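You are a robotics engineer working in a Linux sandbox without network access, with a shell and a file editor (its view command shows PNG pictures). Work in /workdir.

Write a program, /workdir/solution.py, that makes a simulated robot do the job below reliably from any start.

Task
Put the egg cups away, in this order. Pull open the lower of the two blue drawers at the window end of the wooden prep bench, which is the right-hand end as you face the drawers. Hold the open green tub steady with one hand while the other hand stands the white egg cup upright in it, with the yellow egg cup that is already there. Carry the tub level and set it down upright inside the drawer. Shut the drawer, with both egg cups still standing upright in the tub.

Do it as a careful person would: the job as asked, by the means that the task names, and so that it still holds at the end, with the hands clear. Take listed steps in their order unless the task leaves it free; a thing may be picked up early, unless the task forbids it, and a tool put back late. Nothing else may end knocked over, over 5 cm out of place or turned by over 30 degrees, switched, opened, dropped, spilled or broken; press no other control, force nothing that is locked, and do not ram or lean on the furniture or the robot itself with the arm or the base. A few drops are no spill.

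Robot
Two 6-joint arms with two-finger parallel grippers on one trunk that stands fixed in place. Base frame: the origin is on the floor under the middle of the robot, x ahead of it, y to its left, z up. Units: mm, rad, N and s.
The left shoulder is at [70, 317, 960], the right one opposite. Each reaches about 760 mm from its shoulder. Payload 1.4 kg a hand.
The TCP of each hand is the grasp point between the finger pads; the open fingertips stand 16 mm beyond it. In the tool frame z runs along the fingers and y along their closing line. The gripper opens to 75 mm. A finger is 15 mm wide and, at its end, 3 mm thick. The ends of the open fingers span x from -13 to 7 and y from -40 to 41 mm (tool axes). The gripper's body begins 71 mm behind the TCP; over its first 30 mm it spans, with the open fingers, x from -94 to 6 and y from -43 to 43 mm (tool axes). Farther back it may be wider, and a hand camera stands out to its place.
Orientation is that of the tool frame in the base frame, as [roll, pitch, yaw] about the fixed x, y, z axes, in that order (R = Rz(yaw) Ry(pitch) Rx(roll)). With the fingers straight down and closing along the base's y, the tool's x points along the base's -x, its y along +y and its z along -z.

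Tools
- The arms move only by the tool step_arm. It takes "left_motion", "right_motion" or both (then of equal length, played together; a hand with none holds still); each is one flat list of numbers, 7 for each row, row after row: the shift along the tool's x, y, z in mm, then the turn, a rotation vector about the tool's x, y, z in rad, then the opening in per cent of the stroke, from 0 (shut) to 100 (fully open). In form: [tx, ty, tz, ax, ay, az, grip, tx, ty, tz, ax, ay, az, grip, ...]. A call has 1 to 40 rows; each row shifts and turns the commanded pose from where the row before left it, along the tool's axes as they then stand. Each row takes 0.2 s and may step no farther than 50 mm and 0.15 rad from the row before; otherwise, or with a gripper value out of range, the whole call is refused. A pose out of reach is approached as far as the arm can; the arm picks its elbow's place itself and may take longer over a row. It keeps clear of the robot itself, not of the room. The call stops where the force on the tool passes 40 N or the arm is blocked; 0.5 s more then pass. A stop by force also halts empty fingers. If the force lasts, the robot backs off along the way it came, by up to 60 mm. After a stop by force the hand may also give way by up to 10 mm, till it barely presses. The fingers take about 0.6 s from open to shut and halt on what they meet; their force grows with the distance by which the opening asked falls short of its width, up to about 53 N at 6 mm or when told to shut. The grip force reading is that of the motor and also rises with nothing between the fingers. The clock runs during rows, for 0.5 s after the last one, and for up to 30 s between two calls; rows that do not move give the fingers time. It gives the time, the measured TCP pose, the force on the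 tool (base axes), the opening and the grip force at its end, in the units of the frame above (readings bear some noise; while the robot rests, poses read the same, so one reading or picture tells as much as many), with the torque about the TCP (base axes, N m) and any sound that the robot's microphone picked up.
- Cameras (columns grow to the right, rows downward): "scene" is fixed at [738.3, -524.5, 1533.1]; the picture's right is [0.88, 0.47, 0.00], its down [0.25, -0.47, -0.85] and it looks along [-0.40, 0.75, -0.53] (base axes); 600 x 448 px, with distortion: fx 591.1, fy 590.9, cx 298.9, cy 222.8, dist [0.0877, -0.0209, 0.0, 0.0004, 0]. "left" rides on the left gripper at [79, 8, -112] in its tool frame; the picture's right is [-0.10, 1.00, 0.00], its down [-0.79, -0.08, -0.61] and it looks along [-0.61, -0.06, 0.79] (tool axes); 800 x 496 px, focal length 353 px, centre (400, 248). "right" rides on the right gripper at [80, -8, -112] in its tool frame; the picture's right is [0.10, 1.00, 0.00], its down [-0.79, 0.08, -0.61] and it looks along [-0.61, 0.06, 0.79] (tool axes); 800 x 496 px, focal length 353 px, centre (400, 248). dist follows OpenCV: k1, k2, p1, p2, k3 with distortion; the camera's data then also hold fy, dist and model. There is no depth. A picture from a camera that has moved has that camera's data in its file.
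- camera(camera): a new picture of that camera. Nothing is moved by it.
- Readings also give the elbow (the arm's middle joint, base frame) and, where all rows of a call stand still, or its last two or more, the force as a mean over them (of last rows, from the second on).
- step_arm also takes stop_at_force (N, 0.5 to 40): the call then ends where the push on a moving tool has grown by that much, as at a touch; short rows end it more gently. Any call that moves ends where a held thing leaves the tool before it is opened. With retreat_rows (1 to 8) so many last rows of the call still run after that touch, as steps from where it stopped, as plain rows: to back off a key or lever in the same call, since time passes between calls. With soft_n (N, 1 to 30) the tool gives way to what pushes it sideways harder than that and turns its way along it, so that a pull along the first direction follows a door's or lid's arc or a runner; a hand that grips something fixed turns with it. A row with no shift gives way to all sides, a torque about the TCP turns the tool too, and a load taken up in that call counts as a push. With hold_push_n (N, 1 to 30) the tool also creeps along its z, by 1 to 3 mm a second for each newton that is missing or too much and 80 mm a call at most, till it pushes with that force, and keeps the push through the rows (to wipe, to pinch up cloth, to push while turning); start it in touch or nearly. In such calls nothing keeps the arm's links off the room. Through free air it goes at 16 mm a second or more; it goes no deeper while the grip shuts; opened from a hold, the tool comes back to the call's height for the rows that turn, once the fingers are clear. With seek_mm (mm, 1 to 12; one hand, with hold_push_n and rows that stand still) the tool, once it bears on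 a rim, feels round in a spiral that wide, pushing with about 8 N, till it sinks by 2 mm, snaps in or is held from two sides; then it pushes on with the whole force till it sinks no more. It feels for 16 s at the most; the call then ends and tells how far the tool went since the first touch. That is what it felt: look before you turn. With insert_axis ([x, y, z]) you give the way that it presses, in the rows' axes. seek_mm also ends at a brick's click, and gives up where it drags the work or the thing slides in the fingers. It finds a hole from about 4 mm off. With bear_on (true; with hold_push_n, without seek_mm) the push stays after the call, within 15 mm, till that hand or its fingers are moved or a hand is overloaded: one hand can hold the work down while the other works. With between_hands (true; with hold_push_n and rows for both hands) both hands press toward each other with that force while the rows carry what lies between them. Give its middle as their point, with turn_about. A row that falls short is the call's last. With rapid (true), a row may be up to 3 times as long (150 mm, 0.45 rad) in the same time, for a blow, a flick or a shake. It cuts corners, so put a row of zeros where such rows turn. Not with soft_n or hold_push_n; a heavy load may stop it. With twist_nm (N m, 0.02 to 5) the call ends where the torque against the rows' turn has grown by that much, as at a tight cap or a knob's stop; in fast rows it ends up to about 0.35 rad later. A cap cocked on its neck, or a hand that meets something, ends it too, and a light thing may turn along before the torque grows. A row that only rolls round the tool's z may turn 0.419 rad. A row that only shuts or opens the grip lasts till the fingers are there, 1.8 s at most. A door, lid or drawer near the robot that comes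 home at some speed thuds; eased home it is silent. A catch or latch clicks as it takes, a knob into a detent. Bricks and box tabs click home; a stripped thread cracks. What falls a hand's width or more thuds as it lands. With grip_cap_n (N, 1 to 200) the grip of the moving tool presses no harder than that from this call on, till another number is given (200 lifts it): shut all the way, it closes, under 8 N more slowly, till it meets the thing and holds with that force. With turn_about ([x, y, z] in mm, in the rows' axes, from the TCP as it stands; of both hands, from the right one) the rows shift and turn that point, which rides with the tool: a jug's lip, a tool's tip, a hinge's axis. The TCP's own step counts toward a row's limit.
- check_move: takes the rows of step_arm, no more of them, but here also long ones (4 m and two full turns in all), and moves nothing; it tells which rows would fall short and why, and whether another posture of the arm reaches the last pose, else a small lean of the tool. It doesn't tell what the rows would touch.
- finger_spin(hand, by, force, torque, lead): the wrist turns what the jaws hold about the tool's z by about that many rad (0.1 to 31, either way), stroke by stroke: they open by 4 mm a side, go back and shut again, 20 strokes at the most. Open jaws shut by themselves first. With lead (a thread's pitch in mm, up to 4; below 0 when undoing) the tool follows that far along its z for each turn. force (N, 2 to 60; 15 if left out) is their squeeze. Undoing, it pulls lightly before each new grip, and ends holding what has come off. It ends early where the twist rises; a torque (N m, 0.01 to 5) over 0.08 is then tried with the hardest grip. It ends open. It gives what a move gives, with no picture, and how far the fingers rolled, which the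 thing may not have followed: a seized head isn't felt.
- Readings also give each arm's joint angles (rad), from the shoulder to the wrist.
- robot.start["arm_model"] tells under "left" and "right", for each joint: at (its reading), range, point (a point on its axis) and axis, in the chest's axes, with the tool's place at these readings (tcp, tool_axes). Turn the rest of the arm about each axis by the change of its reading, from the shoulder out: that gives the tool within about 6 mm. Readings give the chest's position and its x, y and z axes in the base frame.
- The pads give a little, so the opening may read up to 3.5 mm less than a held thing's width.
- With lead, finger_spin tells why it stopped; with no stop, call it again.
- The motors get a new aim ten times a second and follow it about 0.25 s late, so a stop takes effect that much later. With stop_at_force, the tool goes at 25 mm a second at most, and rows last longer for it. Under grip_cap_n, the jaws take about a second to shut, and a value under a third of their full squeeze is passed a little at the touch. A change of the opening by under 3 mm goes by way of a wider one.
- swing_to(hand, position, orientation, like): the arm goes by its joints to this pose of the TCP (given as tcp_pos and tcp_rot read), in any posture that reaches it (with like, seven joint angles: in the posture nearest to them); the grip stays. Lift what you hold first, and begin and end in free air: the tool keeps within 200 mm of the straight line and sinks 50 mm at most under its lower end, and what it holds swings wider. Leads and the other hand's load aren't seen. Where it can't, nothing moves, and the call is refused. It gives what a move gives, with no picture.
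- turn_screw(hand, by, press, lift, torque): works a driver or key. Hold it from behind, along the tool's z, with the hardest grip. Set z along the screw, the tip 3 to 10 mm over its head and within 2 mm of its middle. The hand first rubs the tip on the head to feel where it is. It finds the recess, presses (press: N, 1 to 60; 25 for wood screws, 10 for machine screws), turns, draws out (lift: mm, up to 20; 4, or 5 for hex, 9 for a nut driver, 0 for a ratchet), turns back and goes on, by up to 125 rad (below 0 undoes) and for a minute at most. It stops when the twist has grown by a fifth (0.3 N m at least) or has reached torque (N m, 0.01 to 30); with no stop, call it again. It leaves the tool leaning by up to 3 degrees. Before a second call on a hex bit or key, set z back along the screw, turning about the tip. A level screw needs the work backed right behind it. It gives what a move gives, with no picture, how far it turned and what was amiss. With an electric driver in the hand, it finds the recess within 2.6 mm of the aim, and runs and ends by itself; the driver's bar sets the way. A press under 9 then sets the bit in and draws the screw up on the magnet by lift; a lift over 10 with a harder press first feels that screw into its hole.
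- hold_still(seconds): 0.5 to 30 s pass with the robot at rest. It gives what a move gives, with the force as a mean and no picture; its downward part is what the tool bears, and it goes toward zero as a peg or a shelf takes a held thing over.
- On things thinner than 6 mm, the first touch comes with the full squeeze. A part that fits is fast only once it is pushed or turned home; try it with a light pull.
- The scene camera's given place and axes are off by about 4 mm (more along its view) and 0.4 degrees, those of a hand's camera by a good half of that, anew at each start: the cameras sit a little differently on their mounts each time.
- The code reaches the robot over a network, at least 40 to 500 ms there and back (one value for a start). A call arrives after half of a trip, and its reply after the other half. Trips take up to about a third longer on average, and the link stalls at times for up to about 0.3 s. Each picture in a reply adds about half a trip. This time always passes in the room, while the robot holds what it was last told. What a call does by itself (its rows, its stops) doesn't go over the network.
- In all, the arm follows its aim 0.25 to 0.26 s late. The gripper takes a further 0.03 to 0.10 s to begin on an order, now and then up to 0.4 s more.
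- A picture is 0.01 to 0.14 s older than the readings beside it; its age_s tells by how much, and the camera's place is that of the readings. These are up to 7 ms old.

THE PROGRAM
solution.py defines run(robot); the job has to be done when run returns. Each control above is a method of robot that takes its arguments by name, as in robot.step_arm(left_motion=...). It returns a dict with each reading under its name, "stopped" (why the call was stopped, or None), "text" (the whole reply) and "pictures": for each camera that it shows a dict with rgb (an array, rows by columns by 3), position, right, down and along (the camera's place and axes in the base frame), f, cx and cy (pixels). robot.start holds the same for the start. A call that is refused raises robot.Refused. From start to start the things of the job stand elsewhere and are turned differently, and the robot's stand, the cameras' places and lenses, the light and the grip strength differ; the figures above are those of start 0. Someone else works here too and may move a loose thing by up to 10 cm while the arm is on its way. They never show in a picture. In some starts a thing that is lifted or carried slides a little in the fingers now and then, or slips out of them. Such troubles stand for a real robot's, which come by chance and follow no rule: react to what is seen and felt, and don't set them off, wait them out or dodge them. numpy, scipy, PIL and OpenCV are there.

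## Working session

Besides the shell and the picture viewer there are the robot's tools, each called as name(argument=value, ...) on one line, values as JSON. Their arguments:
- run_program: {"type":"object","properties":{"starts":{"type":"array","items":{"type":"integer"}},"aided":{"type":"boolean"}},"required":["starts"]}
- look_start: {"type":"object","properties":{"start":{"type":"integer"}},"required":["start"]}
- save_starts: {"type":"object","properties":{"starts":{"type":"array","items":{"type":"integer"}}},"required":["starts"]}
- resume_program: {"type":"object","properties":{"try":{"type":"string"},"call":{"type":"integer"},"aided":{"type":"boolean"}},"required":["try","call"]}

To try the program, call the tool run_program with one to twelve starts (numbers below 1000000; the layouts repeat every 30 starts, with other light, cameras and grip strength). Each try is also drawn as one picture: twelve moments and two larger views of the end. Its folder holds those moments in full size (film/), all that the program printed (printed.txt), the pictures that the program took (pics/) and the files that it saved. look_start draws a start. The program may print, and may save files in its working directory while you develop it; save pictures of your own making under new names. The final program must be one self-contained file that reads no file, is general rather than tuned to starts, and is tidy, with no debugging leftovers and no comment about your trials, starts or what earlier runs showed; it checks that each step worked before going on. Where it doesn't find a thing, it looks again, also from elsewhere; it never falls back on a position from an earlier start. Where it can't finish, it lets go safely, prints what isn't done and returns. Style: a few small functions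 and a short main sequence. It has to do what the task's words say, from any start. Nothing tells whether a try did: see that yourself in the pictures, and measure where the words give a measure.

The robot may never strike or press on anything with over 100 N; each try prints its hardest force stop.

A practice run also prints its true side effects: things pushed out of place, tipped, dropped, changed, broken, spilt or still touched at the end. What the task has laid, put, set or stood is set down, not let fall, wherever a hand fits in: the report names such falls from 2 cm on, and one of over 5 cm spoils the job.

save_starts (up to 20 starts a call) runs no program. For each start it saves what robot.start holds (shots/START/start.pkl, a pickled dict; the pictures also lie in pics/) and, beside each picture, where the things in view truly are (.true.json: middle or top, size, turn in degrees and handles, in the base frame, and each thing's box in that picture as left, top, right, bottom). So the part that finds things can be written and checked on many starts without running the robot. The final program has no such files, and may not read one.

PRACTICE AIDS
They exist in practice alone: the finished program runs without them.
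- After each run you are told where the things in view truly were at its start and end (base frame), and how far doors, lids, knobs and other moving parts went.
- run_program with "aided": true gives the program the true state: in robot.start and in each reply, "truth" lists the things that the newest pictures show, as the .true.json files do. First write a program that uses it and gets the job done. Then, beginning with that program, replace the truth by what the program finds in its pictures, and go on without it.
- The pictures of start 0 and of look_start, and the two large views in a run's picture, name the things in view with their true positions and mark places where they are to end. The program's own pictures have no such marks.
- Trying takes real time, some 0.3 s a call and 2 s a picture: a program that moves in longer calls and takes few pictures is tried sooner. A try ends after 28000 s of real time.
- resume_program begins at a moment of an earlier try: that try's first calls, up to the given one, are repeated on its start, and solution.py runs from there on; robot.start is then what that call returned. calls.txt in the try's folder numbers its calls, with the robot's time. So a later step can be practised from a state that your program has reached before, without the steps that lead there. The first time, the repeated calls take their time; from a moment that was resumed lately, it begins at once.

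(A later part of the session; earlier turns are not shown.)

```bash
cd /workdir; cat src/a_core.py
```

```text
"""Put the egg cups away: open the drawer, fill the tub, stow the tub, shut the drawer.

Units are mm and degrees, poses are 4 x 4 matrices. The bench's frame lies on the floor under the
handle of the shut drawer, the tub's and a cup's under their middles; x points away from the robot.
"""
import contextlib
import itertools

import cv2
import numpy as np
from numpy.linalg import inv, norm
from scipy.spatial import ConvexHull
from scipy.spatial.transform import Rotation

# The shapes of the bench, its drawers, the tub and an egg cup, each in its own frame.
BENCH_TOP, SLAB_UNDERSIDE, SLAB_FRONT, BENCH_END = 880, 841, 6, -299
FACE_X, LEG_Y, LEG_WIDTH, DRAWER_PITCH = 40, -275, 57, 434
LOWER_BAR, UPPER_BAR, BAR_HALF, BAR_RADIUS = 638, 772, 84, 6
PANEL_BACK, PANEL_BOTTOM, PANEL_TOP, PANEL_HALF = 58, 571, 703, 215
BOX_FRONT, BOX_FLOOR, BOX_TOP = 70, 598, 680
TUB_HALF, TUB_CORNER, TUB_HEIGHT, TUB_FLOOR = np.array([58.0, 83.0]), 18, 55, 4
CUP_RADIUS, CUP_MOUTH, CUP_FOOT, CUP_HEIGHT = 26.3, 22.5, 11.8, 37
CUP_BOWL = (13, 8.5), (18.5, 12), (22, 16), (24.3, 22), (CUP_RADIUS, 36)

# The shapes of a hand, in the tool's frame, and of the plinth that carries the arms.
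FINGER = [[x, y, 18] for x in (-8, 8) for y in (-2, 5)] + [[x, y, -62] for x in (-40, 9) for y in (-2, 26)]
PALM = list(itertools.product((-60, 12), (-50, 50), (-60, -100)))
CAMERA = [79, 0, -112]
PLINTH = np.array([[-100, -430, 790], [150, 430, 852]])
SIDE = {"left": 1, "right": -1}
STROKE = 75.0


class Trouble(Exception):
    """A step of the job has not worked."""


def check(condition, trouble):
    if not condition:
        raise Trouble(trouble)


def retry(step, *args, freeing=()):
    """Take a step. Where it does not work, free the hands and take it anew, a few times."""
    for _ in range(4):
        try:
            return step(*args)
        except Trouble as trouble:
            print("Trying again:", trouble)
            for arm in freeing:
                free(arm)
    return step(*args)


# ---------------------------------------------------------------- poses

def shift(x=0.0, y=0.0, z=0.0):
    pose = np.eye(4)
    pose[:3, 3] = x, y, z
    return pose


def spin(vector):
    pose = np.eye(4)
    pose[:3, :3] = Rotation.from_rotvec(vector, degrees=True).as_matrix()
    return pose


def spin_between(start, end):
    """The rotation vector from one pose to another, in the axes of the first."""
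    return Rotation.from_matrix(start[:3, :3].T @ end[:3, :3]).as_rotvec(degrees=True)


def apply(pose, points):
    return np.asarray(points, float) @ pose[:3, :3].T + pose[:3, 3]


def distance(start, end):
    return norm((end - start)[:3, 3])


def upright(point, heading):
    return shift(*point) @ spin([0, 0, heading])


def heading_of(pose):
    return np.degrees(np.arctan2(pose[1, 0], pose[0, 0]))


def tool(point, heading, pitch, roll=0.0):
    """A hand at the point, whose fingers point along the heading and slope down by the pitch."""
    return upright(point, heading) @ spin([0, pitch + 90, 0]) @ spin([0, 0, roll])


def blend(start, end, part):
    pose = start @ spin(part * spin_between(start, end))
    pose[:3, 3] += part * (end - start)[:3, 3]
    return pose


# ---------------------------------------------------------------- arms

def shoulder(hand):
    return np.array([60.0, 300.0 * SIDE[hand], 960.0])


def bearing(hand, point):
    x, y = (np.asarray(point) - shoulder(hand))[:2]
    return np.degrees(np.arctan2(y, x))


def slack(hand, pose):
    """About how many mm the arm has to spare at the pose: in reach, in its joints, to the plinth."""
    wrist = apply(pose, [-44, 0, -166.3])
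    plane = spin([0, 0, bearing(hand, wrist)])[:3, :3]
    across, _, along = (plane.T @ pose[:3, :3]).T
    slope = np.arctan2(along[0], along[2]) % (2 * np.pi)
    knuckle = wrist - 74 * plane @ [np.sin(slope), 0, np.cos(slope)]
    out, _, up = plane.T @ (knuckle - shoulder(hand)) - [20, 0, 0]
    span = np.hypot(out, up)
    bend = np.arccos(np.clip((span ** 2 - 264 ** 2 - 252 ** 2) / (2 * 264 * 252), -1, 1))
    lift = np.arctan2(out, up) - np.arctan2(252 * np.sin(bend), 264 + 252 * np.cos(bend))
    roll = np.arccos(np.clip(across @ [np.cos(slope), 0, -np.sin(slope)], -1, 1))
    spare = min(2.0 - lift, 2.75 - bend, 1.5 - abs(slope - lift - bend - 0.24),
                1.3 - abs(np.arcsin(np.clip(along[1], -1, 1))), 2.0 - roll)
    hull = np.vstack([apply(pose, [CAMERA] + [[-44, 0, -z] for z in (90, 130, 166)]), (wrist + knuckle) / 2, knuckle])
    gaps = norm(hull - np.clip(hull, *PLINTH), axis=1) - [36, 68, 68, 68, 64, 54]
    return min(516 - span, 200 * spare, gaps.min())


class Arm:
    """One arm. Its poses are the readings, corrected by what its camera has shown of known things."""

    def __init__(self, robot, hand):
        self.robot, self.hand, self.side = robot, hand, SIDE[hand]
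        self.home = tool([290, 320 * self.side, 1040], 7 - 8 * self.side, 70)
        self.errors = self.bench_errors = np.eye(4), np.eye(4)  # the newest correction, and that by the whole bench
        self.load, self.rest = None, None  # a held thing's pose in the hand, and where it can be set down
        self.opening = STROKE
        self.take(robot.start)
        self.command = self.reading

    def take(self, reply):
        self.reading = shift(*reply[self.hand + "_tcp_pos"])
        self.reading[:3, :3] = Rotation.from_euler("xyz", reply[self.hand + "_tcp_rot"]).as_matrix()
        self.width = reply[self.hand + "_gripper_width"]

    @property
    def pose(self):
        return self.errors[0] @ self.reading @ self.errors[1]

    def as_read(self, pose):
        return inv(self.errors[0]) @ pose @ inv(self.errors[1])

    def calibrate(self, seen, true):
        """Correct the arm's poses, given a thing's pose as its camera saw it and as it truly is."""
        pose = true @ inv(seen) @ self.pose
        self.errors = shift(*(pose - self.reading)[:3, 3]), spin(spin_between(self.reading, pose))

    def spare(self, *poses):
        return min(slack(self.hand, self.as_read(pose)) for pose in poses)

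    def choose(self, options, poses_for=lambda pose: [pose], spare=18):
        """The first option whose poses are well in reach, or else the one that comes nearest to it."""
        return max(options, key=lambda option: min(spare, self.spare(*poses_for(option))))

    def look(self):
        return View(self.robot.camera(camera=self.hand)["pictures"][self.hand], self)

    def drive(self, knots, speed, rest=1, **options):
        """Lead the command through the knots, starting and ending gently. Tells what ended the move."""
        knots = [self.command, *knots]
        lengths = [max(distance(a, b), 4.5 * norm(spin_between(a, b)), 1e-6) for a, b in zip(knots, knots[1:])]
        marks = np.cumsum([0] + lengths)
        count = int(np.ceil(marks[-1] / (0.2 * speed)))
        steps = np.array([1 / 3, 2 / 3] + [1] * (count - 1) + [2 / 3, 1 / 3] if count > 1 else [1])
        places = np.interp(np.cumsum(steps) / steps.sum() * marks[-1], marks, range(len(knots)))
        path = [blend(knots[int(p)], knots[min(int(p) + 1, len(lengths))], p % 1) for p in places] + [knots[-1]] * rest
        for first in range(0, len(path), 40):
            rows = []
            for pose in path[first:first + 40]:
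                rows += [*(inv(self.command) @ pose)[:3, 3], *np.radians(spin_between(self.command, pose)),
                         100 * self.opening / STROKE]
                self.command = pose
            reply = self.robot.step_arm(**{self.hand + "_motion": [float(x) for x in rows]}, **options)
            self.take(reply)
            if reply["stopped"] or "short" in reply["text"]:
                self.command = self.reading
                return "blocked" if reply["stopped"] else "short"
        return "done"

    def move(self, *goals, speed=150, **options):
        """Move through the goals, leading by as much as the soft joints give at the start."""
        sag, droop = shift(*(self.command - self.reading)[:3, 3]), spin(spin_between(self.reading, self.command))
        return self.drive([sag @ self.as_read(goal) @ droop for goal in goals], speed, **options)

    def go(self, *goals, speed=150, within=4.0):
        """Move freely through the goals, then make up for what is missed of the last. Tells whether it is there."""
        miss = np.inf
        for _ in range(4):
            if self.move(*goals, speed=speed) == "blocked":
                return False
            goals, before = goals[-1:], miss
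            miss = max(distance(goals[0], self.pose), 2 * norm(spin_between(self.pose, goals[0])))
            if miss < within or miss > max(10, 0.85 * before):
                break
        return distance(goals[0], self.pose) < 2 * within + 2

    def press(self, *goals, speed, until=None):
        """Move through the goals against a resistance, then take the strain off where the hand has got to."""
        sag = shift(*(self.command - self.reading)[:3, 3])
        self.move(*goals, speed=speed)
        if until is not None:
            self.move(until, speed=25, stop_at_force=14)
        self.drive([sag @ self.reading], speed)

    def grip(self, opening, force=200):
        """Set the jaws' opening; 0 squeezes with the force. Tells the width at which they halt."""
        self.opening = opening
        self.drive([self.command], 100, rest=3, grip_cap_n=force)
        return self.width
```

```bash
cd /workdir; cat src/c_steps.py
```

```text
# ---------------------------------------------------------------- handling

PULL, PULL_NEEDED = 395, 275  # how far the drawer is pulled if the arm reaches, and at the least
TUB_FLARE, TUB_DROOP, TUB_SLIP = 4.5, 2.5, 16  # its walls' lean, its lean in a hand, the slide that needs a new grip
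CUP_PINCH = 32  # the height at which a cup is gripped
YELLOW_PLACE, WHITE_PLACE = shift(0, -25, TUB_FLOOR), shift(-4, 46, TUB_FLOOR)
AHEAD = upright([520, 80, 0], 15)  # the middle of the region that is searched for the bench
HANDOVER, MEETING = upright([450, 40, 905], 5), upright([450, 0, 815], 40)  # where both hands reach the held tub


def vantage(arm, point, away, heading=None, pitches=range(58, 31, -3), roll=0):
    """A pose from which the hand's camera sees the point clear of the fingers, from about so far away."""
    heading = bearing(arm.hand, point) if heading is None else heading
    return arm.choose([tool(point, heading, pitch, roll) @ shift(0.34 * far - 79, -8 * arm.side, 112 - 0.94 * far)
                       for far in range(away, away + 260, 25) for pitch in pitches])


def clear_of(bench, pose, gap):
    """The pose, drawn back if need be to the gap's distance from the bench's front."""
    return shift(*min(0, -gap - (inv(bench) @ pose)[0, 3]) * bench[:3, 0]) @ pose


def take_up(arm, thing, force, widths):
    """Shut the jaws on a thing that stands at the given pose."""
    load = inv(arm.pose) @ thing
    check(widths[0] < arm.grip(0, force) < widths[1], f"the {arm.hand} hand has missed its grip")
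    arm.load, arm.rest = load, thing


def carry(arm, *poses, speed=90, within=6):
    """Take the held thing through the poses."""
    width = arm.width
    arm.go(*[pose @ inv(arm.load) for pose in poses], speed=speed, within=within)
    if arm.width < max(1, 0.65 * width):
        arm.load = None
        raise Trouble(f"what the {arm.hand} hand held has slipped out")


def touch_down(arm, step, count):
    """Lower the hand in steps till it no longer follows. Gives the command that takes the strain off again."""
    sag = shift(*(arm.command - arm.reading)[:3, 3])
    for _ in range(count):
        arm.drive([shift(*step) @ arm.command], 30)
        if (sag @ arm.reading - arm.command)[2, 3] > 7:
            break
    return sag @ arm.reading


def lower(arm, place, margin):
    """Bring the held thing down to the margin over the place. Tells whether it has got there."""
    carry(arm, shift(z=50) @ place, shift(z=margin) @ place, speed=55, within=margin / 4)
    return (arm.pose @ arm.load - place)[2, 3] < margin + 11


def set_down(arm, steps):
    """Lower the held thing the rest of the way by touch. Let go and rise clear."""
    arm.drive([touch_down(arm, (arm.pose @ arm.load)[:3, :3] @ [-1.5, 0, -6], steps)], 30)
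    arm.grip(max(24, arm.width + 9))
    arm.load = None
    arm.move(shift(z=50) @ arm.pose @ shift(z=-10), speed=55)


def free(arm):
    """Set down what the hand holds, and bring the hand home."""
    if arm.load is not None and arm.width > 1:
        held = arm.pose @ arm.load
        carry(arm, *[shift(z=BENCH_TOP + 45 - pose[2, 3]) @ pose @ shift(-15) for pose in (held, arm.rest)])
        lower(arm, arm.rest, 24)
        set_down(arm, 8)
    elif arm.opening == 0:
        arm.grip(30 if arm.width < 20 else STROKE)
    arm.load = None
    arm.go(shift(z=max(0, 1000 - arm.pose[2, 3])) @ arm.pose @ shift(z=-20), arm.home, within=15)


# ---------------------------------------------------------------- the drawer

def find_bench(arms):
    """Find the bench's front with both hands' cameras, and bring the arms' poses into agreement by it."""
    for turn in 0, 20, -20:
        for arm in arms:
            lookout = shift(x=abs(turn)) @ arm.home @ spin([0, 0, turn])
            arm.go(shift(z=0 if turn else 110) @ arm.pose, lookout, within=15)
        fits = [fit(arm.look(), bench_model, AHEAD, [70, 220, 7, 22, 2.5, 2.5], 40) for arm in arms]
        (_, first, _), (_, second, _) = fits
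        if min(matches for *_, matches in fits) > 0.6 and distance(first, second) < 110:
            bench = blend(first, second, 0.5)
            for arm, (seen, *_) in zip(arms, fits):
                arm.calibrate(seen, bench)
                arm.bench_errors = arm.errors
            return bench
    raise Trouble("the bench's drawers were not found")


def with_rise(grip):
    """A grip, and the poses by which the hand rises clear of it."""
    return [shift(x=0.15 * rise, z=rise) @ grip for rise in (0, 50, 100)]


class Drawer:
    """The lower drawer at the bench's right-hand end, worked by the nearer arm."""

    def __init__(self, arms, bench):
        self.arm = min(arms, key=lambda arm: norm(bench[:3, 3] - shoulder(arm.hand)))
        self.bench, self.pulled, self.bar_limit, self.errors, self.lost = bench, 0, PULL, self.arm.errors, False

    def grip_at(self, point, pitches):
        grips = [self.bench @ tool(point, 0, pitch, 90 * self.arm.side) for pitch in pitches]
        return self.arm.choose(grips, with_rise, spare=32)

    def bar(self, pulled):
        return self.grip_at([-pulled, 0, LOWER_BAR], range(42, int(np.clip(43 + pulled / 3, 43, 95)), 2))

    def panel(self, pulled):
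        return self.grip_at([(FACE_X + BOX_FRONT) / 2 - pulled, -45, BOX_TOP + 2], range(86, 97, 2))

    def route(self, grip):
        """The way down to a grip: from the front while the drawer is nearly shut, else from above."""
        if self.pulled < 150:
            return self.bench @ tool([-170, 0, 900], 0, 65, 63 * self.arm.side), grip @ shift(z=-120)
        return shift(x=50, z=270) @ grip, with_rise(grip)[-1]

    def sight(self):
        """Correct the arm's poses by the look of the bench's front, and see how far the handle is out."""
        view = self.arm.look()
        seen, _, matches = fit(view, bench_model, self.bench, [14, 14, 8, 3, 3, 3], 14)
        check(matches > 0.45, "the bench's front is not where it should be")
        self.arm.calibrate(seen, self.bench)
        self.errors = self.arm.errors
        if self.lost:
            bar, _, matches = fit(view, bar_model, seen @ shift(-self.pulled), [30, 30, 0.5, 0.3, 0.1, 0.1], 6)
            check(matches > 0.5, "the drawer's handle was not found")
            self.pulled, self.lost = -(inv(seen) @ bar)[0, 3], False

    def measure(self):
        """See how far the drawer's front is out."""
        guess = self.bench @ shift(-self.pulled)
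        seen, _, matches = fit(self.arm.look(), panel_model, guess, [25, 20, 5, 1, 1.5, 1.5], 12)
        check(matches > 0.45, "the drawer's front was not found")
        self.pulled, self.lost = FACE_X - apply(inv(self.bench) @ seen, [FACE_X, 0, PANEL_TOP])[0], False

    def take_hold(self, hold):
        """Look at the drawer, and grip it by its bar or over its front panel."""
        arm = self.arm
        arm.errors, arm.opening = self.errors, 38 if hold == self.bar else 62
        arm.move(*self.route(hold(self.pulled)))
        if self.pulled < 150:
            self.sight()
        else:
            self.measure()
        grip = hold(self.pulled)
        arm.go(grip @ shift(z=-45), speed=80)
        if self.pulled < 150:
            self.sight()
        self.lost = True
        check(arm.go(grip, speed=60) and 6 < arm.grip(0) < 36, "the hand missed the drawer")

    def slide(self, hold, goal, speed):
        """Take hold, slide the drawer towards the goal as far as the arm reaches, let go and draw back."""
        arm = self.arm
        try:
            self.take_hold(hold)
            start, path = arm.pose, [hold(pulled) for pulled in np.linspace(self.pulled, goal, 28)[1:]]
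            path = itertools.takewhile(lambda pose: arm.spare(*with_rise(pose)) > 4, path)
            arm.press(*path, speed=speed, until=None if goal else hold(-35))
            self.pulled -= (arm.pose - start)[:3, 3] @ self.bench[:3, 0]
            check(arm.width > 6, "the drawer slipped from the fingers")
            self.lost = self.pulled < 150
        finally:
            arm.grip(37 if hold == self.bar else 56)
            high, near = self.route(arm.pose)
            arm.move(near)
            if self.pulled < 150:
                self.sight()
            arm.move(high)
        check(goal or self.pulled < 7, "the drawer is still ajar")

    def open(self):
        """Pull by the handle till that is too near the robot for the arm, then by the panel."""
        retry(self.slide, self.bar, PULL, 80)
        self.bar_limit = self.pulled
        retry(self.slide, self.panel, PULL, 60)
        self.arm.go(self.arm.home, within=15)
        check(self.pulled > PULL_NEEDED, "the drawer is not open far enough")

    def shut(self):
        """Push by the panel till the handle is in reach, then ease the drawer home by that."""
        retry(self.slide, self.panel, max(self.bar_limit - 75, 175), 55)
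        retry(self.slide, self.bar, 0, 55)
        self.arm.go(self.arm.home, within=15)

    def place_for_tub(self, arm):
        """Where the tub goes: with room for the hand in front of it and behind it, and in the arm's reach."""
        backs = np.linspace((self.pulled - 196) / 2, max(self.pulled - 250, 48), 6)
        hold = wall_grip(arm, shift(), 38) if arm.load is None else inv(arm.load)
        places = [self.bench @ shift(-back, -25, BOX_FLOOR) for back in backs]
        return arm.choose(places, lambda tub: [tub @ hold], spare=12)


# ---------------------------------------------------------------- the tub

def wall_grip(arm, tub, pitch):
    """A pinch on the end wall at the arm's side, as deep as the pitch of the fingers allows."""
    wall = shift(0, (TUB_HALF[1] - 1) * arm.side, np.interp(pitch, (36, 44), (38, 28)))
    return tub @ wall @ spin([-TUB_FLARE * arm.side, 0, 0]) @ tool([0, 0, 0], 0, pitch)


def find_tub(robot, arm, bench):
    """Look for the tub over the drawer: with the fixed camera, else with the arm's."""
    guess, spread = bench @ shift(120, 0, BENCH_TOP), [80, 110, 3, 12, 0.5, 0.5]
    _, tub, matches = fit(View(robot.camera(camera="scene")["pictures"]["scene"]), tub_model, guess, spread, 14)
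    if matches > 0.6:
        return tub
    arm.go(vantage(arm, guess[:3, 3], 420), within=15)
    view = arm.look()
    arm.go(arm.home, within=15)
    return see_tub(view, guess, spread, 14)[1]


def pinch_tub(arm, tub, stow, held=False):
    """Look at the tub from near by, and pinch the end wall on the arm's side."""
    arm.opening = 30
    arm.go(vantage(arm, apply(tub, [-25, 55 * arm.side, 40]), 250, heading_of(tub)), within=10)
    seen, level = see_tub(arm.look(), tub, [40, 40, 8, 8, 3, 3], 16)
    tub = tub if held else level
    arm.calibrate(seen, tub)
    pitch = arm.choose(range(50, 35, -2), lambda p: [wall_grip(arm, pose, p) for pose in (shift(z=35) @ tub, *stow)])
    grip = wall_grip(arm, tub, pitch)
    arm.go(shift(z=44) @ grip @ shift(z=-25))
    arm.calibrate(see_tub(arm.look(), tub, [7, 7, 6, 2.5, 2, 2], 9)[0], tub)
    arm.go(shift(z=8) @ grip @ shift(z=-25), grip, speed=50, within=3)
    take_up(arm, tub, 200, (1, 6))


def follow_tub(arm):
    """See how far the tub has slid down in the fingers, and allow for that. Infinite where it hangs askew."""
    held = arm.pose @ arm.load
    seen, _, matches = fit(arm.look(), tub_model, held, [9, 6, 16, 1.5, 1, 1], 14, arm.pose[:3, 3])
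    slid = (held - seen)[2, 3] if matches > 0.65 else np.inf
    if 6 < slid < np.inf:
        arm.load = inv(arm.pose) @ shift(*(seen - held)[:3, 3]) @ held
    return slid


def level_tub(holder, other):
    """Look at the held tub with the other hand, and turn it level if it has swung. Correct that arm's poses by it."""
    for _ in range(3):
        tub, other.errors, other.opening = holder.pose @ holder.load, other.bench_errors, STROKE
        other.go(vantage(other, apply(tub, [0, 30 * other.side, 40]), 235), within=10)
        view, guesses = other.look(), [tub @ shift(z=-abs(swing)) @ spin([0, swing, 0]) for swing in (0, -18, 18)]
        fits = [fit(view, tub_model, guess, [28, 28, 14, 4, 4, 4], 18, tub[:3, 3]) for guess in guesses]
        seen, _, matches = ranked(fits)[0]
        check(matches > 0.65, "the tub is not seen in the hand")
        swing = spin_between(tub, seen)[1]
        if abs(swing) < 5:
            other.calibrate(seen, tub)
            return tub
        other.go(other.home, within=15)
        holder.load = spin([0, swing, 0]) @ holder.load
        carry(holder, tub, speed=50)
        follow_tub(holder)
    raise Trouble("the tub does not stay level in the hand")


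def hand_over(giver, taker, place, stow):
    """The taker pinches the tub's free end at the place, and the giver lets go."""
    follow_tub(giver)
    level_tub(giver, taker)
    taker.go(taker.home, within=15)
    carry(giver, place)
    pinch_tub(taker, giver.pose @ giver.load @ spin([TUB_DROOP * giver.side, 0, 0]), [stow], held=True)
    giver.grip(30)
    giver.load, taker.rest = None, taker.choose([giver.rest, stow], lambda tub: [tub @ inv(taker.load)], spare=0)
    giver.move(shift(z=8) @ giver.pose @ shift(z=-30), shift(z=55) @ giver.pose @ shift(z=-70), speed=70)
    giver.go(giver.home, within=15)


def fetch_tub(robot, left, right, bench, stow):
    """Bring the tub, firmly in the right hand, to where both hands reach it."""
    handover, meeting = clear_of(bench, HANDOVER, 120), clear_of(bench, MEETING, 120)
    tub = find_tub(robot, left, bench)
    arm = max((right, left), key=lambda arm: min(0, arm.spare(wall_grip(arm, tub, 36))))
    pinch_tub(arm, tub, [stow] if arm is right else [])
    lifted = shift(z=25) @ arm.rest
    carry(arm, lifted)
    check(follow_tub(arm) < 9, "the tub has slid in the fingers")
    if arm is left:
        carry(left, lifted @ shift(x=-150), handover)
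        hand_over(left, right, handover, stow)
        lifted = handover
    carry(right, lifted @ shift(x=-60), shift(z=(handover - meeting)[2, 3]) @ meeting, meeting)
    for _ in range(3):
        if follow_tub(right) < TUB_SLIP:
            return
        hand_over(right, left, handover, stow)
        hand_over(left, right, handover, stow)
        carry(right, meeting)
    raise Trouble("the tub keeps sliding in the fingers")


def look_into(arm, tub, pose):
    """Look into the tub from the pose. Gives the view, and the tub as seen and as it stands."""
    arm.opening = STROKE
    arm.go(pose, within=10)
    view = arm.look()
    return view, *see_tub(view, tub, [18, 18, 12, 4, 3, 3], 14)


def cups_in(view, tub, model, least, places=(YELLOW_PLACE, WHITE_PLACE), turns=(0,)):
    """The cups of the model's kind that are seen near the places in the tub, and how well, the plainest first."""
    guesses = [tub @ place @ spin([0, 0, turn]) for place in places for turn in turns]
    fits = ranked(fit(view, model, guess, [17, 13, 1, 20, 0.01, 0.01], 7) for guess in guesses)
    return [(cup, matches) for cup, _, matches in fits if matches > least]


def apart(cup, other):
    return distance(cup, other) > 1.5 * CUP_RADIUS


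def raise_cup(arm, tub, cup):
    """Put a fingertip into the mouth of a cup that lies so in the tub, and sweep its rim back till it stands."""
    tips = apply(cup, [[15, 0, 36], [-34, 0, 36]])
    start, end = (tub @ tool(tip, 0, 62 - tip[0] / 4, 90 * arm.side) @ shift(z=-16) for tip in tips)
    arm.grip(2)
    check(arm.go(shift(z=40) @ start, speed=60, within=6), "the fallen egg cup cannot be reached")
    arm.go(start, speed=40, within=3)
    arm.go(end, speed=25, within=3)
    arm.move(shift(z=50) @ arm.pose, speed=50)


def check_cups(arm, tub, vantages):
    """See from the next vantage that two cups stand upright in the tub. Raise one that has fallen over."""
    view, seen, tub = look_into(arm, tub, next(vantages))
    standing = cups_in(view, seen, cup_in_tub_model, 0.75)
    for cup, matches in cups_in(view, seen, fallen_cup_model, 0.85, turns=range(0, 360, 45)):
        if all(apart(cup, other) or rival < matches - 0.1 for other, rival in standing):
            arm.calibrate(seen, tub)
            raise_cup(arm, tub, inv(seen) @ cup)
            raise Trouble("an egg cup had fallen over in the tub")
    check(len(standing) == 2 and apart(standing[0][0], standing[1][0]), "two upright egg cups are not seen in the tub")


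def check_stowed(drawer, tub):
    """Look into the drawer with the arm that works it: steeply, since from aslant a fallen cup may seem to stand."""
    arm, middle = drawer.arm, tub @ shift(z=40)
    arm.errors = drawer.errors
    slant = vantage(arm, middle[:3, 3], 260, heading_of(tub), (76, 72, 68), 90 * arm.side)
    vantages = [middle @ spin([lean * arm.side, 0, 0]) @ inv(middle) @ slant for lean in (18, 10, 14)]
    arm.move(shift(z=150) @ slant)
    retry(check_cups, arm, tub, itertools.cycle(vantages))
    arm.move(shift(z=150) @ slant)


def lower_tub(arm, entry, place):
    """Bring the tub from the entry down to the place, or further in if the hand meets the drawer's front."""
    for stow in place, place @ shift(25):
        carry(arm, stow @ shift(z=72), speed=55)
        follow_tub(arm)
        if lower(arm, stow, 30):
            return stow
        carry(arm, entry)
    raise Trouble("the hand meets the drawer on its way down")


def stow_tub(arm, drawer):
    """Carry the tub level to the open drawer, set it down there, and see that the cups stand."""
    if arm is drawer.arm:
        arm.errors = drawer.errors[0], arm.errors[1]
    place = drawer.place_for_tub(arm)
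    clear = clear_of(drawer.bench, place, 95)
    entry = clear @ shift(z=100)
    carry(arm, clear @ shift(-15, 0, MEETING[2, 3] - BOX_FLOOR), entry, within=15)
    stow = lower_tub(arm, entry, place)
    set_down(arm, 10)
    arm.move(shift(z=50) @ clear @ inv(stow) @ arm.pose, speed=70)
    arm.go(shift(z=120) @ arm.pose, arm.home, within=15)
    check_stowed(drawer, stow)


# ---------------------------------------------------------------- the white cup

def find_cup(arm, bench):
    """Look over the bench till the white cup is plain to see; else take what is most like it."""
    cup, best = None, 0.6
    for place in (75, 250), (220, 190), (70, 90), (70, 420), (110, -100):
        arm.go(vantage(arm, apply(bench, [*place, BENCH_TOP + CUP_HEIGHT]), 350, pitches=range(58, 45, -3)), within=15)
        view = arm.look()
        for spot in itertools.islice(cup_spots(view, bench), 4):
            _, level, likeness = see_cup(view, spot, 12)
            if likeness > 0.9:
                return level
            if likeness > best:
                cup, best = level, likeness
    check(cup is not None, "the white egg cup was not found")
    return cup


def cup_grip(arm, cup):
    """A grip across the cup's bowl, flatter for a far cup."""
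    point = apply(cup, [0, 0, CUP_PINCH])
    return arm.choose([tool(point, bearing(arm.hand, point), pitch) for pitch in range(50, 35, -1)], spare=10)


def sight_cup(arm, pose, cup, spread, leeway=16):
    """Look at the cup from the pose, and correct the arm's poses by it. Its x then points away from the arm.

    Within the leeway of where the cup is expected, a weaker likeness will do."""
    arm.go(pose, within=8)
    seen, level, likeness = see_cup(arm.look(), cup, spread)
    check(likeness > (0.5 if distance(seen, cup) < leeway else 0.7), "the white egg cup is not where it was")
    arm.calibrate(seen, level)
    return upright(level[:3, 3], bearing(arm.hand, level[:3, 3]))


def draw_nearer(arm, cup, by):
    """Lay the back of a finger right across the mouth of a far cup, and slide the cup towards the arm."""
    lays = (25, 15), (24, 12), (24, 10), (21, 10), (18, 10)
    rests = [tool([ahead, -2, CUP_HEIGHT + 7], -10, pitch, 90) for ahead, pitch in lays]
    arm.grip(6)
    cup = sight_cup(arm, cup @ shift(-52, 0, 30) @ rests[0], cup, 12)
    rest = arm.choose(rests, lambda rest: [cup @ rest], spare=3)
    check(arm.spare(cup @ rest) > -3, "the white egg cup is out of reach")
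    arm.move(cup @ shift(-6, 0, 22) @ rest, cup @ shift(z=14) @ rest, speed=50)
    touch_down(arm, [0, 0, -6], 8)
    arm.drive([shift(*-by * cup[:3, 0]) @ arm.command], 35)
    arm.move(shift(z=70) @ arm.pose, speed=50)


def fetch_cup(arm, bench):
    """Find the white cup, slide it nearer if it is out of reach, and grip it."""
    for _ in range(3):
        arm.opening = STROKE
        cup = find_cup(arm, bench)
        near = vantage(arm, apply(cup, [0, 0, CUP_HEIGHT]), 210, pitches=range(58, 45, -3))
        cup = sight_cup(arm, near, cup, 14, leeway=0)
        if arm.spare(cup_grip(arm, cup)) > 9:
            break
        draw_nearer(arm, cup, min(95, (inv(bench) @ cup)[0, 3] - 45))
    cup = sight_cup(arm, shift(z=12) @ cup_grip(arm, cup) @ shift(z=-35), cup, 6)
    grip = cup_grip(arm, cup)
    arm.go(shift(z=12) @ grip @ shift(z=-35), grip, speed=50, within=2.5)
    take_up(arm, cup, 25, (42, 58))


def stand_cup(left, right, bench):
    """The left hand stands the white cup in the tub, which the right holds still."""
    tub = level_tub(right, left)
    errors, left.errors = left.errors, left.bench_errors
    fetch_cup(left, bench)
    left.errors = errors
    place = tub @ WHITE_PLACE @ spin([0, 0, bearing("left", tub[:3, 3]) - heading_of(tub)])
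    carry(left, left.pose @ left.load @ shift(-12, 0, 28), shift(z=95) @ place, shift(z=70) @ place, within=12)
    left.calibrate(see_tub(left.look(), tub, [12, 12, 10, 3, 2.5, 2.5], 12)[0], tub)
    check(lower(left, place, 12), "the white egg cup has met something on its way down")
    set_down(left, 4)
    looks = (look_into(left, tub, vantage(left, apply(tub, [0, 0, 40]), away)) for away in (260, 330))
    stands = any(cups_in(view, seen, cup_in_tub_model, 0.65, [WHITE_PLACE]) for view, seen, _ in looks)
    check(stands, "the white egg cup is not seen upright in the tub")
    left.go(left.home, within=15)


# ---------------------------------------------------------------- the job

def run(robot):
    arms = left, right = Arm(robot, "left"), Arm(robot, "right")
    undone = ["opening the drawer", "standing the egg cup in the tub", "stowing the tub", "shutting the drawer"]
    try:
        bench = find_bench(arms)
        drawer = Drawer(arms, bench)
        drawer.open()
        undone.pop(0)
        retry(fetch_tub, robot, left, right, bench, drawer.place_for_tub(right), freeing=(right, left))
        retry(stand_cup, left, right, bench, freeing=[left])
        undone.pop(0)
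        stow_tub(right, drawer)
        undone.pop(0)
        drawer.shut()
    except (Trouble, robot.Refused) as trouble:
        print(f"Stopped: {trouble}. Not done: {', '.join(undone)}.")
        for arm in arms:
            with contextlib.suppress(Trouble, robot.Refused):
                free(arm)
```

run_program(starts=[3000,3001,3002,3003,3004,3005,3006,3007,3008,3009])

```text
start 3000: the program ran to its end; ended at 411 s after 178 calls; force stops 0; side effects: none; picture: runs/058_start3000/film.png
truly, at the start (base frame, mm): fourth lower bench drawer from the left middle [646.0, 503.0, 619.0], slid to 0.0 (shut 0.0, open 405.0); egg cup middle [516.0, 639.0, 898.0], turned 95.0 degrees; laundry pod tub middle [530.0, 417.0, 907.0], turned 135.0 degrees; third upper bench drawer from the left middle [339.0, 810.0, 754.0], slid to 0.0 (shut 0.0, open 405.0); egg cup middle [559.0, 410.0, 902.0], turned 135.0 degrees; third lower bench drawer from the left middle [339.0, 810.0, 619.0], slid to -0.0 (shut 0.0, open 405.0); egg middle [522.0, 758.0, 913.0], turned -39.0 degrees; egg middle [571.0, 708.0, 913.0], turned -37.0 degrees
truly, at the end (base frame, mm): fourth lower bench drawer from the left middle [646.0, 503.0, 619.0], slid to 0.0 (shut 0.0, open 405.0)
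truly, parts that move: fourth lower bench drawer from the left slides from 0 (shut) to 405 (open) mm: 0 at the start, 0 to 376.2 on the way, 0 at the end; third upper bench drawer from the left slides from 0 (shut) to 405 (open) mm: 0 at the start, 0 to 0 on the way, 0 at the end; third lower bench drawer from the left slides from 0 (shut) to 405 (open) mm: -0 at the start, -0 to -0 on the way, -0 at the end; fourth upper bench drawer from the left slides from 0 (shut) to 405 (open) mm: 0 at the start, 0 to 0 on the way, 0 at the end
Trying again: the tub has slid in the fingers
Trying again: an egg cup had fallen over in the tub
Trying again: an egg cup had fallen over in the tub
Trying again: an egg cup had fallen over in the tub

start 3001: the program ran to its end; ended at 261 s after 108 calls; force stops 0; side effects: none; picture: runs/058_start3001/film.png
truly, at the start (base frame, mm): fourth lower bench drawer from the left middle [712.0, -151.0, 619.0], slid to 0.0 (shut 0.0, open 405.0); egg cup middle [534.0, 141.0, 898.0], turned -120.0 degrees; laundry pod tub middle [570.0, -130.0, 907.0], turned 90.0 degrees; egg cup middle [585.0, -155.0, 902.0], turned 90.0 degrees; third upper bench drawer from the left middle [713.0, 283.0, 754.0], slid to 0.0 (shut 0.0, open 405.0); fourth upper bench drawer from the left middle [713.0, -151.0, 754.0], slid to 0.0 (shut 0.0, open 405.0); third lower bench drawer from the left middle [712.0, 283.0, 619.0], slid to -0.0 (shut 0.0, open 405.0); orange half middle [842.0, 258.0, 911.0], turned 90.0 degrees; egg middle [805.0, 117.0, 913.0], turned -84.0 degrees; orange half middle [842.0, 355.0, 911.0], turned 90.0 degrees
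truly, at the end (base frame, mm): fourth lower bench drawer from the left middle [712.0, -151.0, 619.0], slid to 0.2 (shut 0.0, open 405.0); egg cup middle [730.0, -123.0, 620.0], turned 169.0 degrees; laundry pod tub middle [729.0, -166.0, 625.0], turned 88.0 degrees
truly, parts that move: fourth lower bench drawer from the left slides from 0 (shut) to 405 (open) mm: 0 at the start, 0 to 296.3 on the way, 0.2 at the end; third upper bench drawer from the left slides from 0 (shut) to 405 (open) mm: 0 at the start, 0 to 0 on the way, 0 at the end; fourth upper bench drawer from the left slides from 0 (shut) to 405 (open) mm: 0 at the start, 0 to 0 on the way, 0 at the end; third lower bench drawer from the left slides from 0 (shut) to 405 (open) mm: -0 at the start, -0 to -0 on the way, -0 at the end

start 3002: the program ran to its end; ended at 261 s after 109 calls; force stops 0; side effects: none; picture: runs/058_start3002/film.png
truly, at the start (base frame, mm): fourth lower bench drawer from the left middle [762.0, -101.0, 619.0], slid to 0.0 (shut 0.0, open 405.0); egg cup middle [638.0, 166.0, 898.0], turned -106.0 degrees; laundry pod tub middle [620.0, -80.0, 907.0], turned 90.0 degrees; egg cup middle [635.0, -105.0, 902.0], turned 90.0 degrees; third upper bench drawer from the left middle [763.0, 333.0, 754.0], slid to 0.0 (shut 0.0, open 405.0); fourth upper bench drawer from the left middle [763.0, -101.0, 754.0], slid to 0.0 (shut 0.0, open 405.0)
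truly, at the end (base frame, mm): fourth lower bench drawer from the left middle [762.0, -101.0, 619.0], slid to 0.0 (shut 0.0, open 405.0); egg cup middle [821.0, -80.0, 620.0], turned -170.0 degrees; laundry pod tub middle [819.0, -120.0, 625.0], turned 90.0 degrees
truly, parts that move: fourth lower bench drawer from the left slides from 0 (shut) to 405 (open) mm: 0 at the start, 0 to 356.2 on the way, 0 at the end; third upper bench drawer from the left slides from 0 (shut) to 405 (open) mm: 0 at the start, 0 to 0 on the way, 0 at the end; fourth upper bench drawer from the left slides from 0 (shut) to 405 (open) mm: 0 at the start, 0 to 0 on the way, 0 at the end

start 3003: the program ran to its end; ended at 245 s after 108 calls; force stops 0; side effects: none; picture: runs/058_start3003/film.png
truly, at the start (base frame, mm): fourth lower bench drawer from the left middle [762.0, -101.0, 619.0], slid to 0.0 (shut 0.0, open 405.0); egg cup middle [673.0, 224.0, 898.0], turned 132.0 degrees; laundry pod tub middle [620.0, -80.0, 907.0], turned 90.0 degrees; pod tub top [620.0, -80.0, 884.0], turned 90.0 degrees; egg cup middle [635.0, -105.0, 902.0], turned 90.0 degrees; third upper bench drawer from the left middle [763.0, 333.0, 754.0], slid to 0.0 (shut 0.0, open 405.0); fourth upper bench drawer from the left middle [763.0, -101.0, 754.0], slid to 0.0 (shut 0.0, open 405.0)
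truly, at the end (base frame, mm): fourth lower bench drawer from the left middle [762.0, -101.0, 619.0], slid to 0.3 (shut 0.0, open 405.0); egg cup middle [807.0, -79.0, 620.0], turned 61.0 degrees; laundry pod tub middle [811.0, -122.0, 625.0], turned 91.0 degrees
truly, parts that move: fourth lower bench drawer from the left slides from 0 (shut) to 405 (open) mm: 0 at the start, 0 to 346.5 on the way, 0.3 at the end; third upper bench drawer from the left slides from 0 (shut) to 405 (open) mm: 0 at the start, 0 to 0 on the way, 0 at the end; fourth upper bench drawer from the left slides from 0 (shut) to 405 (open) mm: 0 at the start, 0 to 0 on the way, 0 at the end

start 3004: the program ran to its end; ended at 263 s after 111 calls; force stops 0; side effects: none; picture: runs/058_start3004/film.png
truly, at the start (base frame, mm): fourth lower bench drawer from the left middle [762.0, -51.0, 619.0], slid to 0.0 (shut 0.0, open 405.0); egg cup middle [579.0, 291.0, 898.0], turned -85.0 degrees; laundry pod tub middle [620.0, -30.0, 907.0], turned 90.0 degrees; pod tub top [620.0, -30.0, 884.0], turned 90.0 degrees; egg cup middle [635.0, -55.0, 902.0], turned 90.0 degrees; third upper bench drawer from the left middle [763.0, 383.0, 754.0], slid to 0.0 (shut 0.0, open 405.0)
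truly, at the end (base frame, mm): fourth lower bench drawer from the left middle [762.0, -51.0, 619.0], slid to 0.0 (shut 0.0, open 405.0); egg cup middle [801.0, -17.0, 620.0], turned -165.0 degrees; laundry pod tub middle [805.0, -65.0, 625.0], turned 89.0 degrees
truly, parts that move: fourth lower bench drawer from the left slides from 0 (shut) to 405 (open) mm: 0 at the start, 0 to 332.7 on the way, 0 at the end; third upper bench drawer from the left slides from 0 (shut) to 405 (open) mm: 0 at the start, 0 to 0 on the way, 0 at the end; fourth upper bench drawer from the left slides from 0 (shut) to 405 (open) mm: 0 at the start, 0 to 0 on the way, 0 at the end; third lower bench drawer from the left slides from 0 (shut) to 405 (open) mm: -0 at the start, -0 to -0 on the way, -0 at the end

start 3005: the program ran to its end; ended at 309 s after 125 calls; force stops 0; side effects: none; picture: runs/058_start3005/film.png
truly, at the start (base frame, mm): fourth lower bench drawer from the left middle [610.0, 467.0, 619.0], slid to 0.0 (shut 0.0, open 405.0); egg cup middle [447.0, 564.0, 898.0], turned 121.0 degrees; laundry pod tub middle [495.0, 382.0, 907.0], turned 135.0 degrees; pod tub top [495.0, 382.0, 884.0], turned 135.0 degrees; third upper bench drawer from the left middle [304.0, 775.0, 754.0], slid to 0.0 (shut 0.0, open 405.0); egg middle [486.0, 723.0, 913.0], turned -39.0 degrees; third lower bench drawer from the left middle [303.0, 774.0, 619.0], slid to -0.0 (shut 0.0, open 405.0); orange half middle [413.0, 849.0, 911.0], turned 135.0 degrees; egg middle [536.0, 673.0, 913.0], turned -37.0 degrees; egg cup middle [523.0, 375.0, 902.0], turned 135.0 degrees; orange half middle [344.0, 917.0, 911.0], turned 135.0 degrees; egg middle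 [525.0, 761.0, 913.0], turned -30.0 degrees; egg tray middle [552.0, 735.0, 888.0], turned 135.0 degrees; small board middle [403.0, 912.0, 887.0], turned 135.0 degrees; juice glass middle [247.0, 984.0, 928.0], turned 135.0 degrees; egg middle [575.0, 712.0, 913.0], turned -41.0 degrees
truly, at the end (base frame, mm): fourth lower bench drawer from the left middle [610.0, 467.0, 619.0], slid to -0.0 (shut 0.0, open 405.0); water measure middle [604.0, 612.0, 918.0], turned 135.0 degrees; egg middle [536.0, 673.0, 913.0], turned -37.0 degrees; fourth upper bench drawer from the left middle [611.0, 468.0, 754.0], slid to 0.0 (shut 0.0, open 405.0)
truly, parts that move: fourth lower bench drawer from the left slides from 0 (shut) to 405 (open) mm: 0 at the start, 0 to 366.2 on the way, -0 at the end; third upper bench drawer from the left slides from 0 (shut) to 405 (open) mm: 0 at the start, 0 to 0 on the way, 0 at the end; third lower bench drawer from the left slides from 0 (shut) to 405 (open) mm: -0 at the start, -0 to -0 on the way, -0 at the end; fourth upper bench drawer from the left slides from 0 (shut) to 405 (open) mm: 0 at the start, 0 to 0 on the way, 0 at the end

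start 3006: the program ran to its end; ended at 258 s after 118 calls; force stops 0; side effects: none; picture: runs/058_start3006/film.png
truly, at the start (base frame, mm): fourth lower bench drawer from the left middle [762.0, -101.0, 619.0], slid to 0.0 (shut 0.0, open 405.0); egg cup middle [681.0, 197.0, 898.0], turned 164.0 degrees; laundry pod tub middle [620.0, -80.0, 907.0], turned 90.0 degrees; pod tub top [620.0, -80.0, 884.0], turned 90.0 degrees; egg cup middle [635.0, -105.0, 902.0], turned 90.0 degrees; third upper bench drawer from the left middle [763.0, 333.0, 754.0], slid to 0.0 (shut 0.0, open 405.0); fourth upper bench drawer from the left middle [763.0, -101.0, 754.0], slid to 0.0 (shut 0.0, open 405.0)
truly, at the end (base frame, mm): fourth lower bench drawer from the left middle [762.0, -101.0, 619.0], slid to 0.1 (shut 0.0, open 405.0); egg cup middle [804.0, -82.0, 620.0], turned 99.0 degrees; laundry pod tub middle [803.0, -115.0, 625.0], turned 87.0 degrees
truly, parts that move: fourth lower bench drawer from the left slides from 0 (shut) to 405 (open) mm: 0 at the start, 0 to 342 on the way, 0.1 at the end; third upper bench drawer from the left slides from 0 (shut) to 405 (open) mm: 0 at the start, 0 to 0 on the way, 0 at the end; fourth upper bench drawer from the left slides from 0 (shut) to 405 (open) mm: 0 at the start, 0 to 0 on the way, 0 at the end
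Trying again: the white egg cup is not where it was

start 3007: the program ran to its end; ended at 271 s after 114 calls; force stops 0; side effects: none; picture: runs/058_start3007/film.png
truly, at the start (base frame, mm): fourth lower bench drawer from the left middle [812.0, -101.0, 619.0], slid to 0.0 (shut 0.0, open 405.0); egg cup middle [635.0, 224.0, 898.0], turned 126.0 degrees; laundry pod tub middle [670.0, -80.0, 907.0], turned 90.0 degrees; pod tub top [670.0, -80.0, 884.0], turned 90.0 degrees; egg cup middle [685.0, -105.0, 902.0], turned 90.0 degrees; third upper bench drawer from the left middle [813.0, 333.0, 754.0], slid to 0.0 (shut 0.0, open 405.0)
truly, at the end (base frame, mm): fourth lower bench drawer from the left middle [812.0, -101.0, 619.0], slid to 0.5 (shut 0.0, open 405.0); egg cup middle [857.0, -66.0, 620.0], turned 52.0 degrees; laundry pod tub middle [862.0, -112.0, 625.0], turned 88.0 degrees
truly, parts that move: fourth lower bench drawer from the left slides from 0 (shut) to 405 (open) mm: 0 at the start, 0 to 360.1 on the way, 0.5 at the end; third upper bench drawer from the left slides from 0 (shut) to 405 (open) mm: 0 at the start, 0 to 0 on the way, 0 at the end; fourth upper bench drawer from the left slides from 0 (shut) to 405 (open) mm: 0 at the start, 0 to 0 on the way, 0 at the end

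start 3008: the program ran to its end; ended at 329 s after 139 calls; force stops 0; side effects: none; picture: runs/058_start3008/film.png
truly, at the start (base frame, mm): fourth lower bench drawer from the left middle [812.0, -51.0, 619.0], slid to 0.0 (shut 0.0, open 405.0); egg cup middle [687.0, 271.0, 898.0], turned -125.0 degrees; laundry pod tub middle [670.0, -30.0, 907.0], turned 90.0 degrees; egg cup middle [685.0, -55.0, 902.0], turned 90.0 degrees; third upper bench drawer from the left middle [813.0, 383.0, 754.0], slid to 0.0 (shut 0.0, open 405.0)
truly, at the end (base frame, mm): fourth lower bench drawer from the left middle [812.0, -51.0, 619.0], slid to 0.5 (shut 0.0, open 405.0); egg cup middle [861.0, -18.0, 620.0], turned 160.0 degrees; laundry pod tub middle [867.0, -61.0, 625.0], turned 89.0 degrees
truly, parts that move: fourth lower bench drawer from the left slides from 0 (shut) to 405 (open) mm: 0 at the start, 0 to 355.2 on the way, 0.5 at the end; third upper bench drawer from the left slides from 0 (shut) to 405 (open) mm: 0 at the start, 0 to 0 on the way, 0 at the end; fourth upper bench drawer from the left slides from 0 (shut) to 405 (open) mm: 0 at the start, 0 to 0 on the way, 0 at the end

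start 3009: the program ran to its end; ended at 261 s after 122 calls; force stops 0; side effects: none; picture: runs/058_start3009/film.png
truly, at the start (base frame, mm): fourth lower bench drawer from the left middle [712.0, -101.0, 619.0], slid to 0.0 (shut 0.0, open 405.0); egg cup middle [601.0, 160.0, 898.0], turned -116.0 degrees; laundry pod tub middle [570.0, -80.0, 907.0], turned 90.0 degrees; egg cup middle [585.0, -105.0, 902.0], turned 90.0 degrees; third upper bench drawer from the left middle [713.0, 333.0, 754.0], slid to 0.0 (shut 0.0, open 405.0); fourth upper bench drawer from the left middle [713.0, -101.0, 754.0], slid to 0.0 (shut 0.0, open 405.0); third lower bench drawer from the left middle [712.0, 333.0, 619.0], slid to -0.0 (shut 0.0, open 405.0); egg middle [805.0, 167.0, 913.0], turned -84.0 degrees; orange half middle [842.0, 308.0, 911.0], turned 90.0 degrees
truly, at the end (base frame, mm): fourth lower bench drawer from the left middle [712.0, -101.0, 619.0], slid to 0.0 (shut 0.0, open 405.0); egg cup middle [741.0, -70.0, 620.0], turned -179.0 degrees; laundry pod tub middle [741.0, -112.0, 625.0], turned 89.0 degrees
truly, parts that move: fourth lower bench drawer from the left slides from 0 (shut) to 405 (open) mm: 0 at the start, 0 to 296.8 on the way, 0 at the end; third upper bench drawer from the left slides from 0 (shut) to 405 (open) mm: 0 at the start, 0 to 0 on the way, 0 at the end; fourth upper bench drawer from the left slides from 0 (shut) to 405 (open) mm: 0 at the start, 0 to 0 on the way, 0 at the end; third lower bench drawer from the left slides from 0 (shut) to 405 (open) mm: -0 at the start, -0 to -0 on the way, -0 at the end
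Trying again: the white egg cup is not where it was
```

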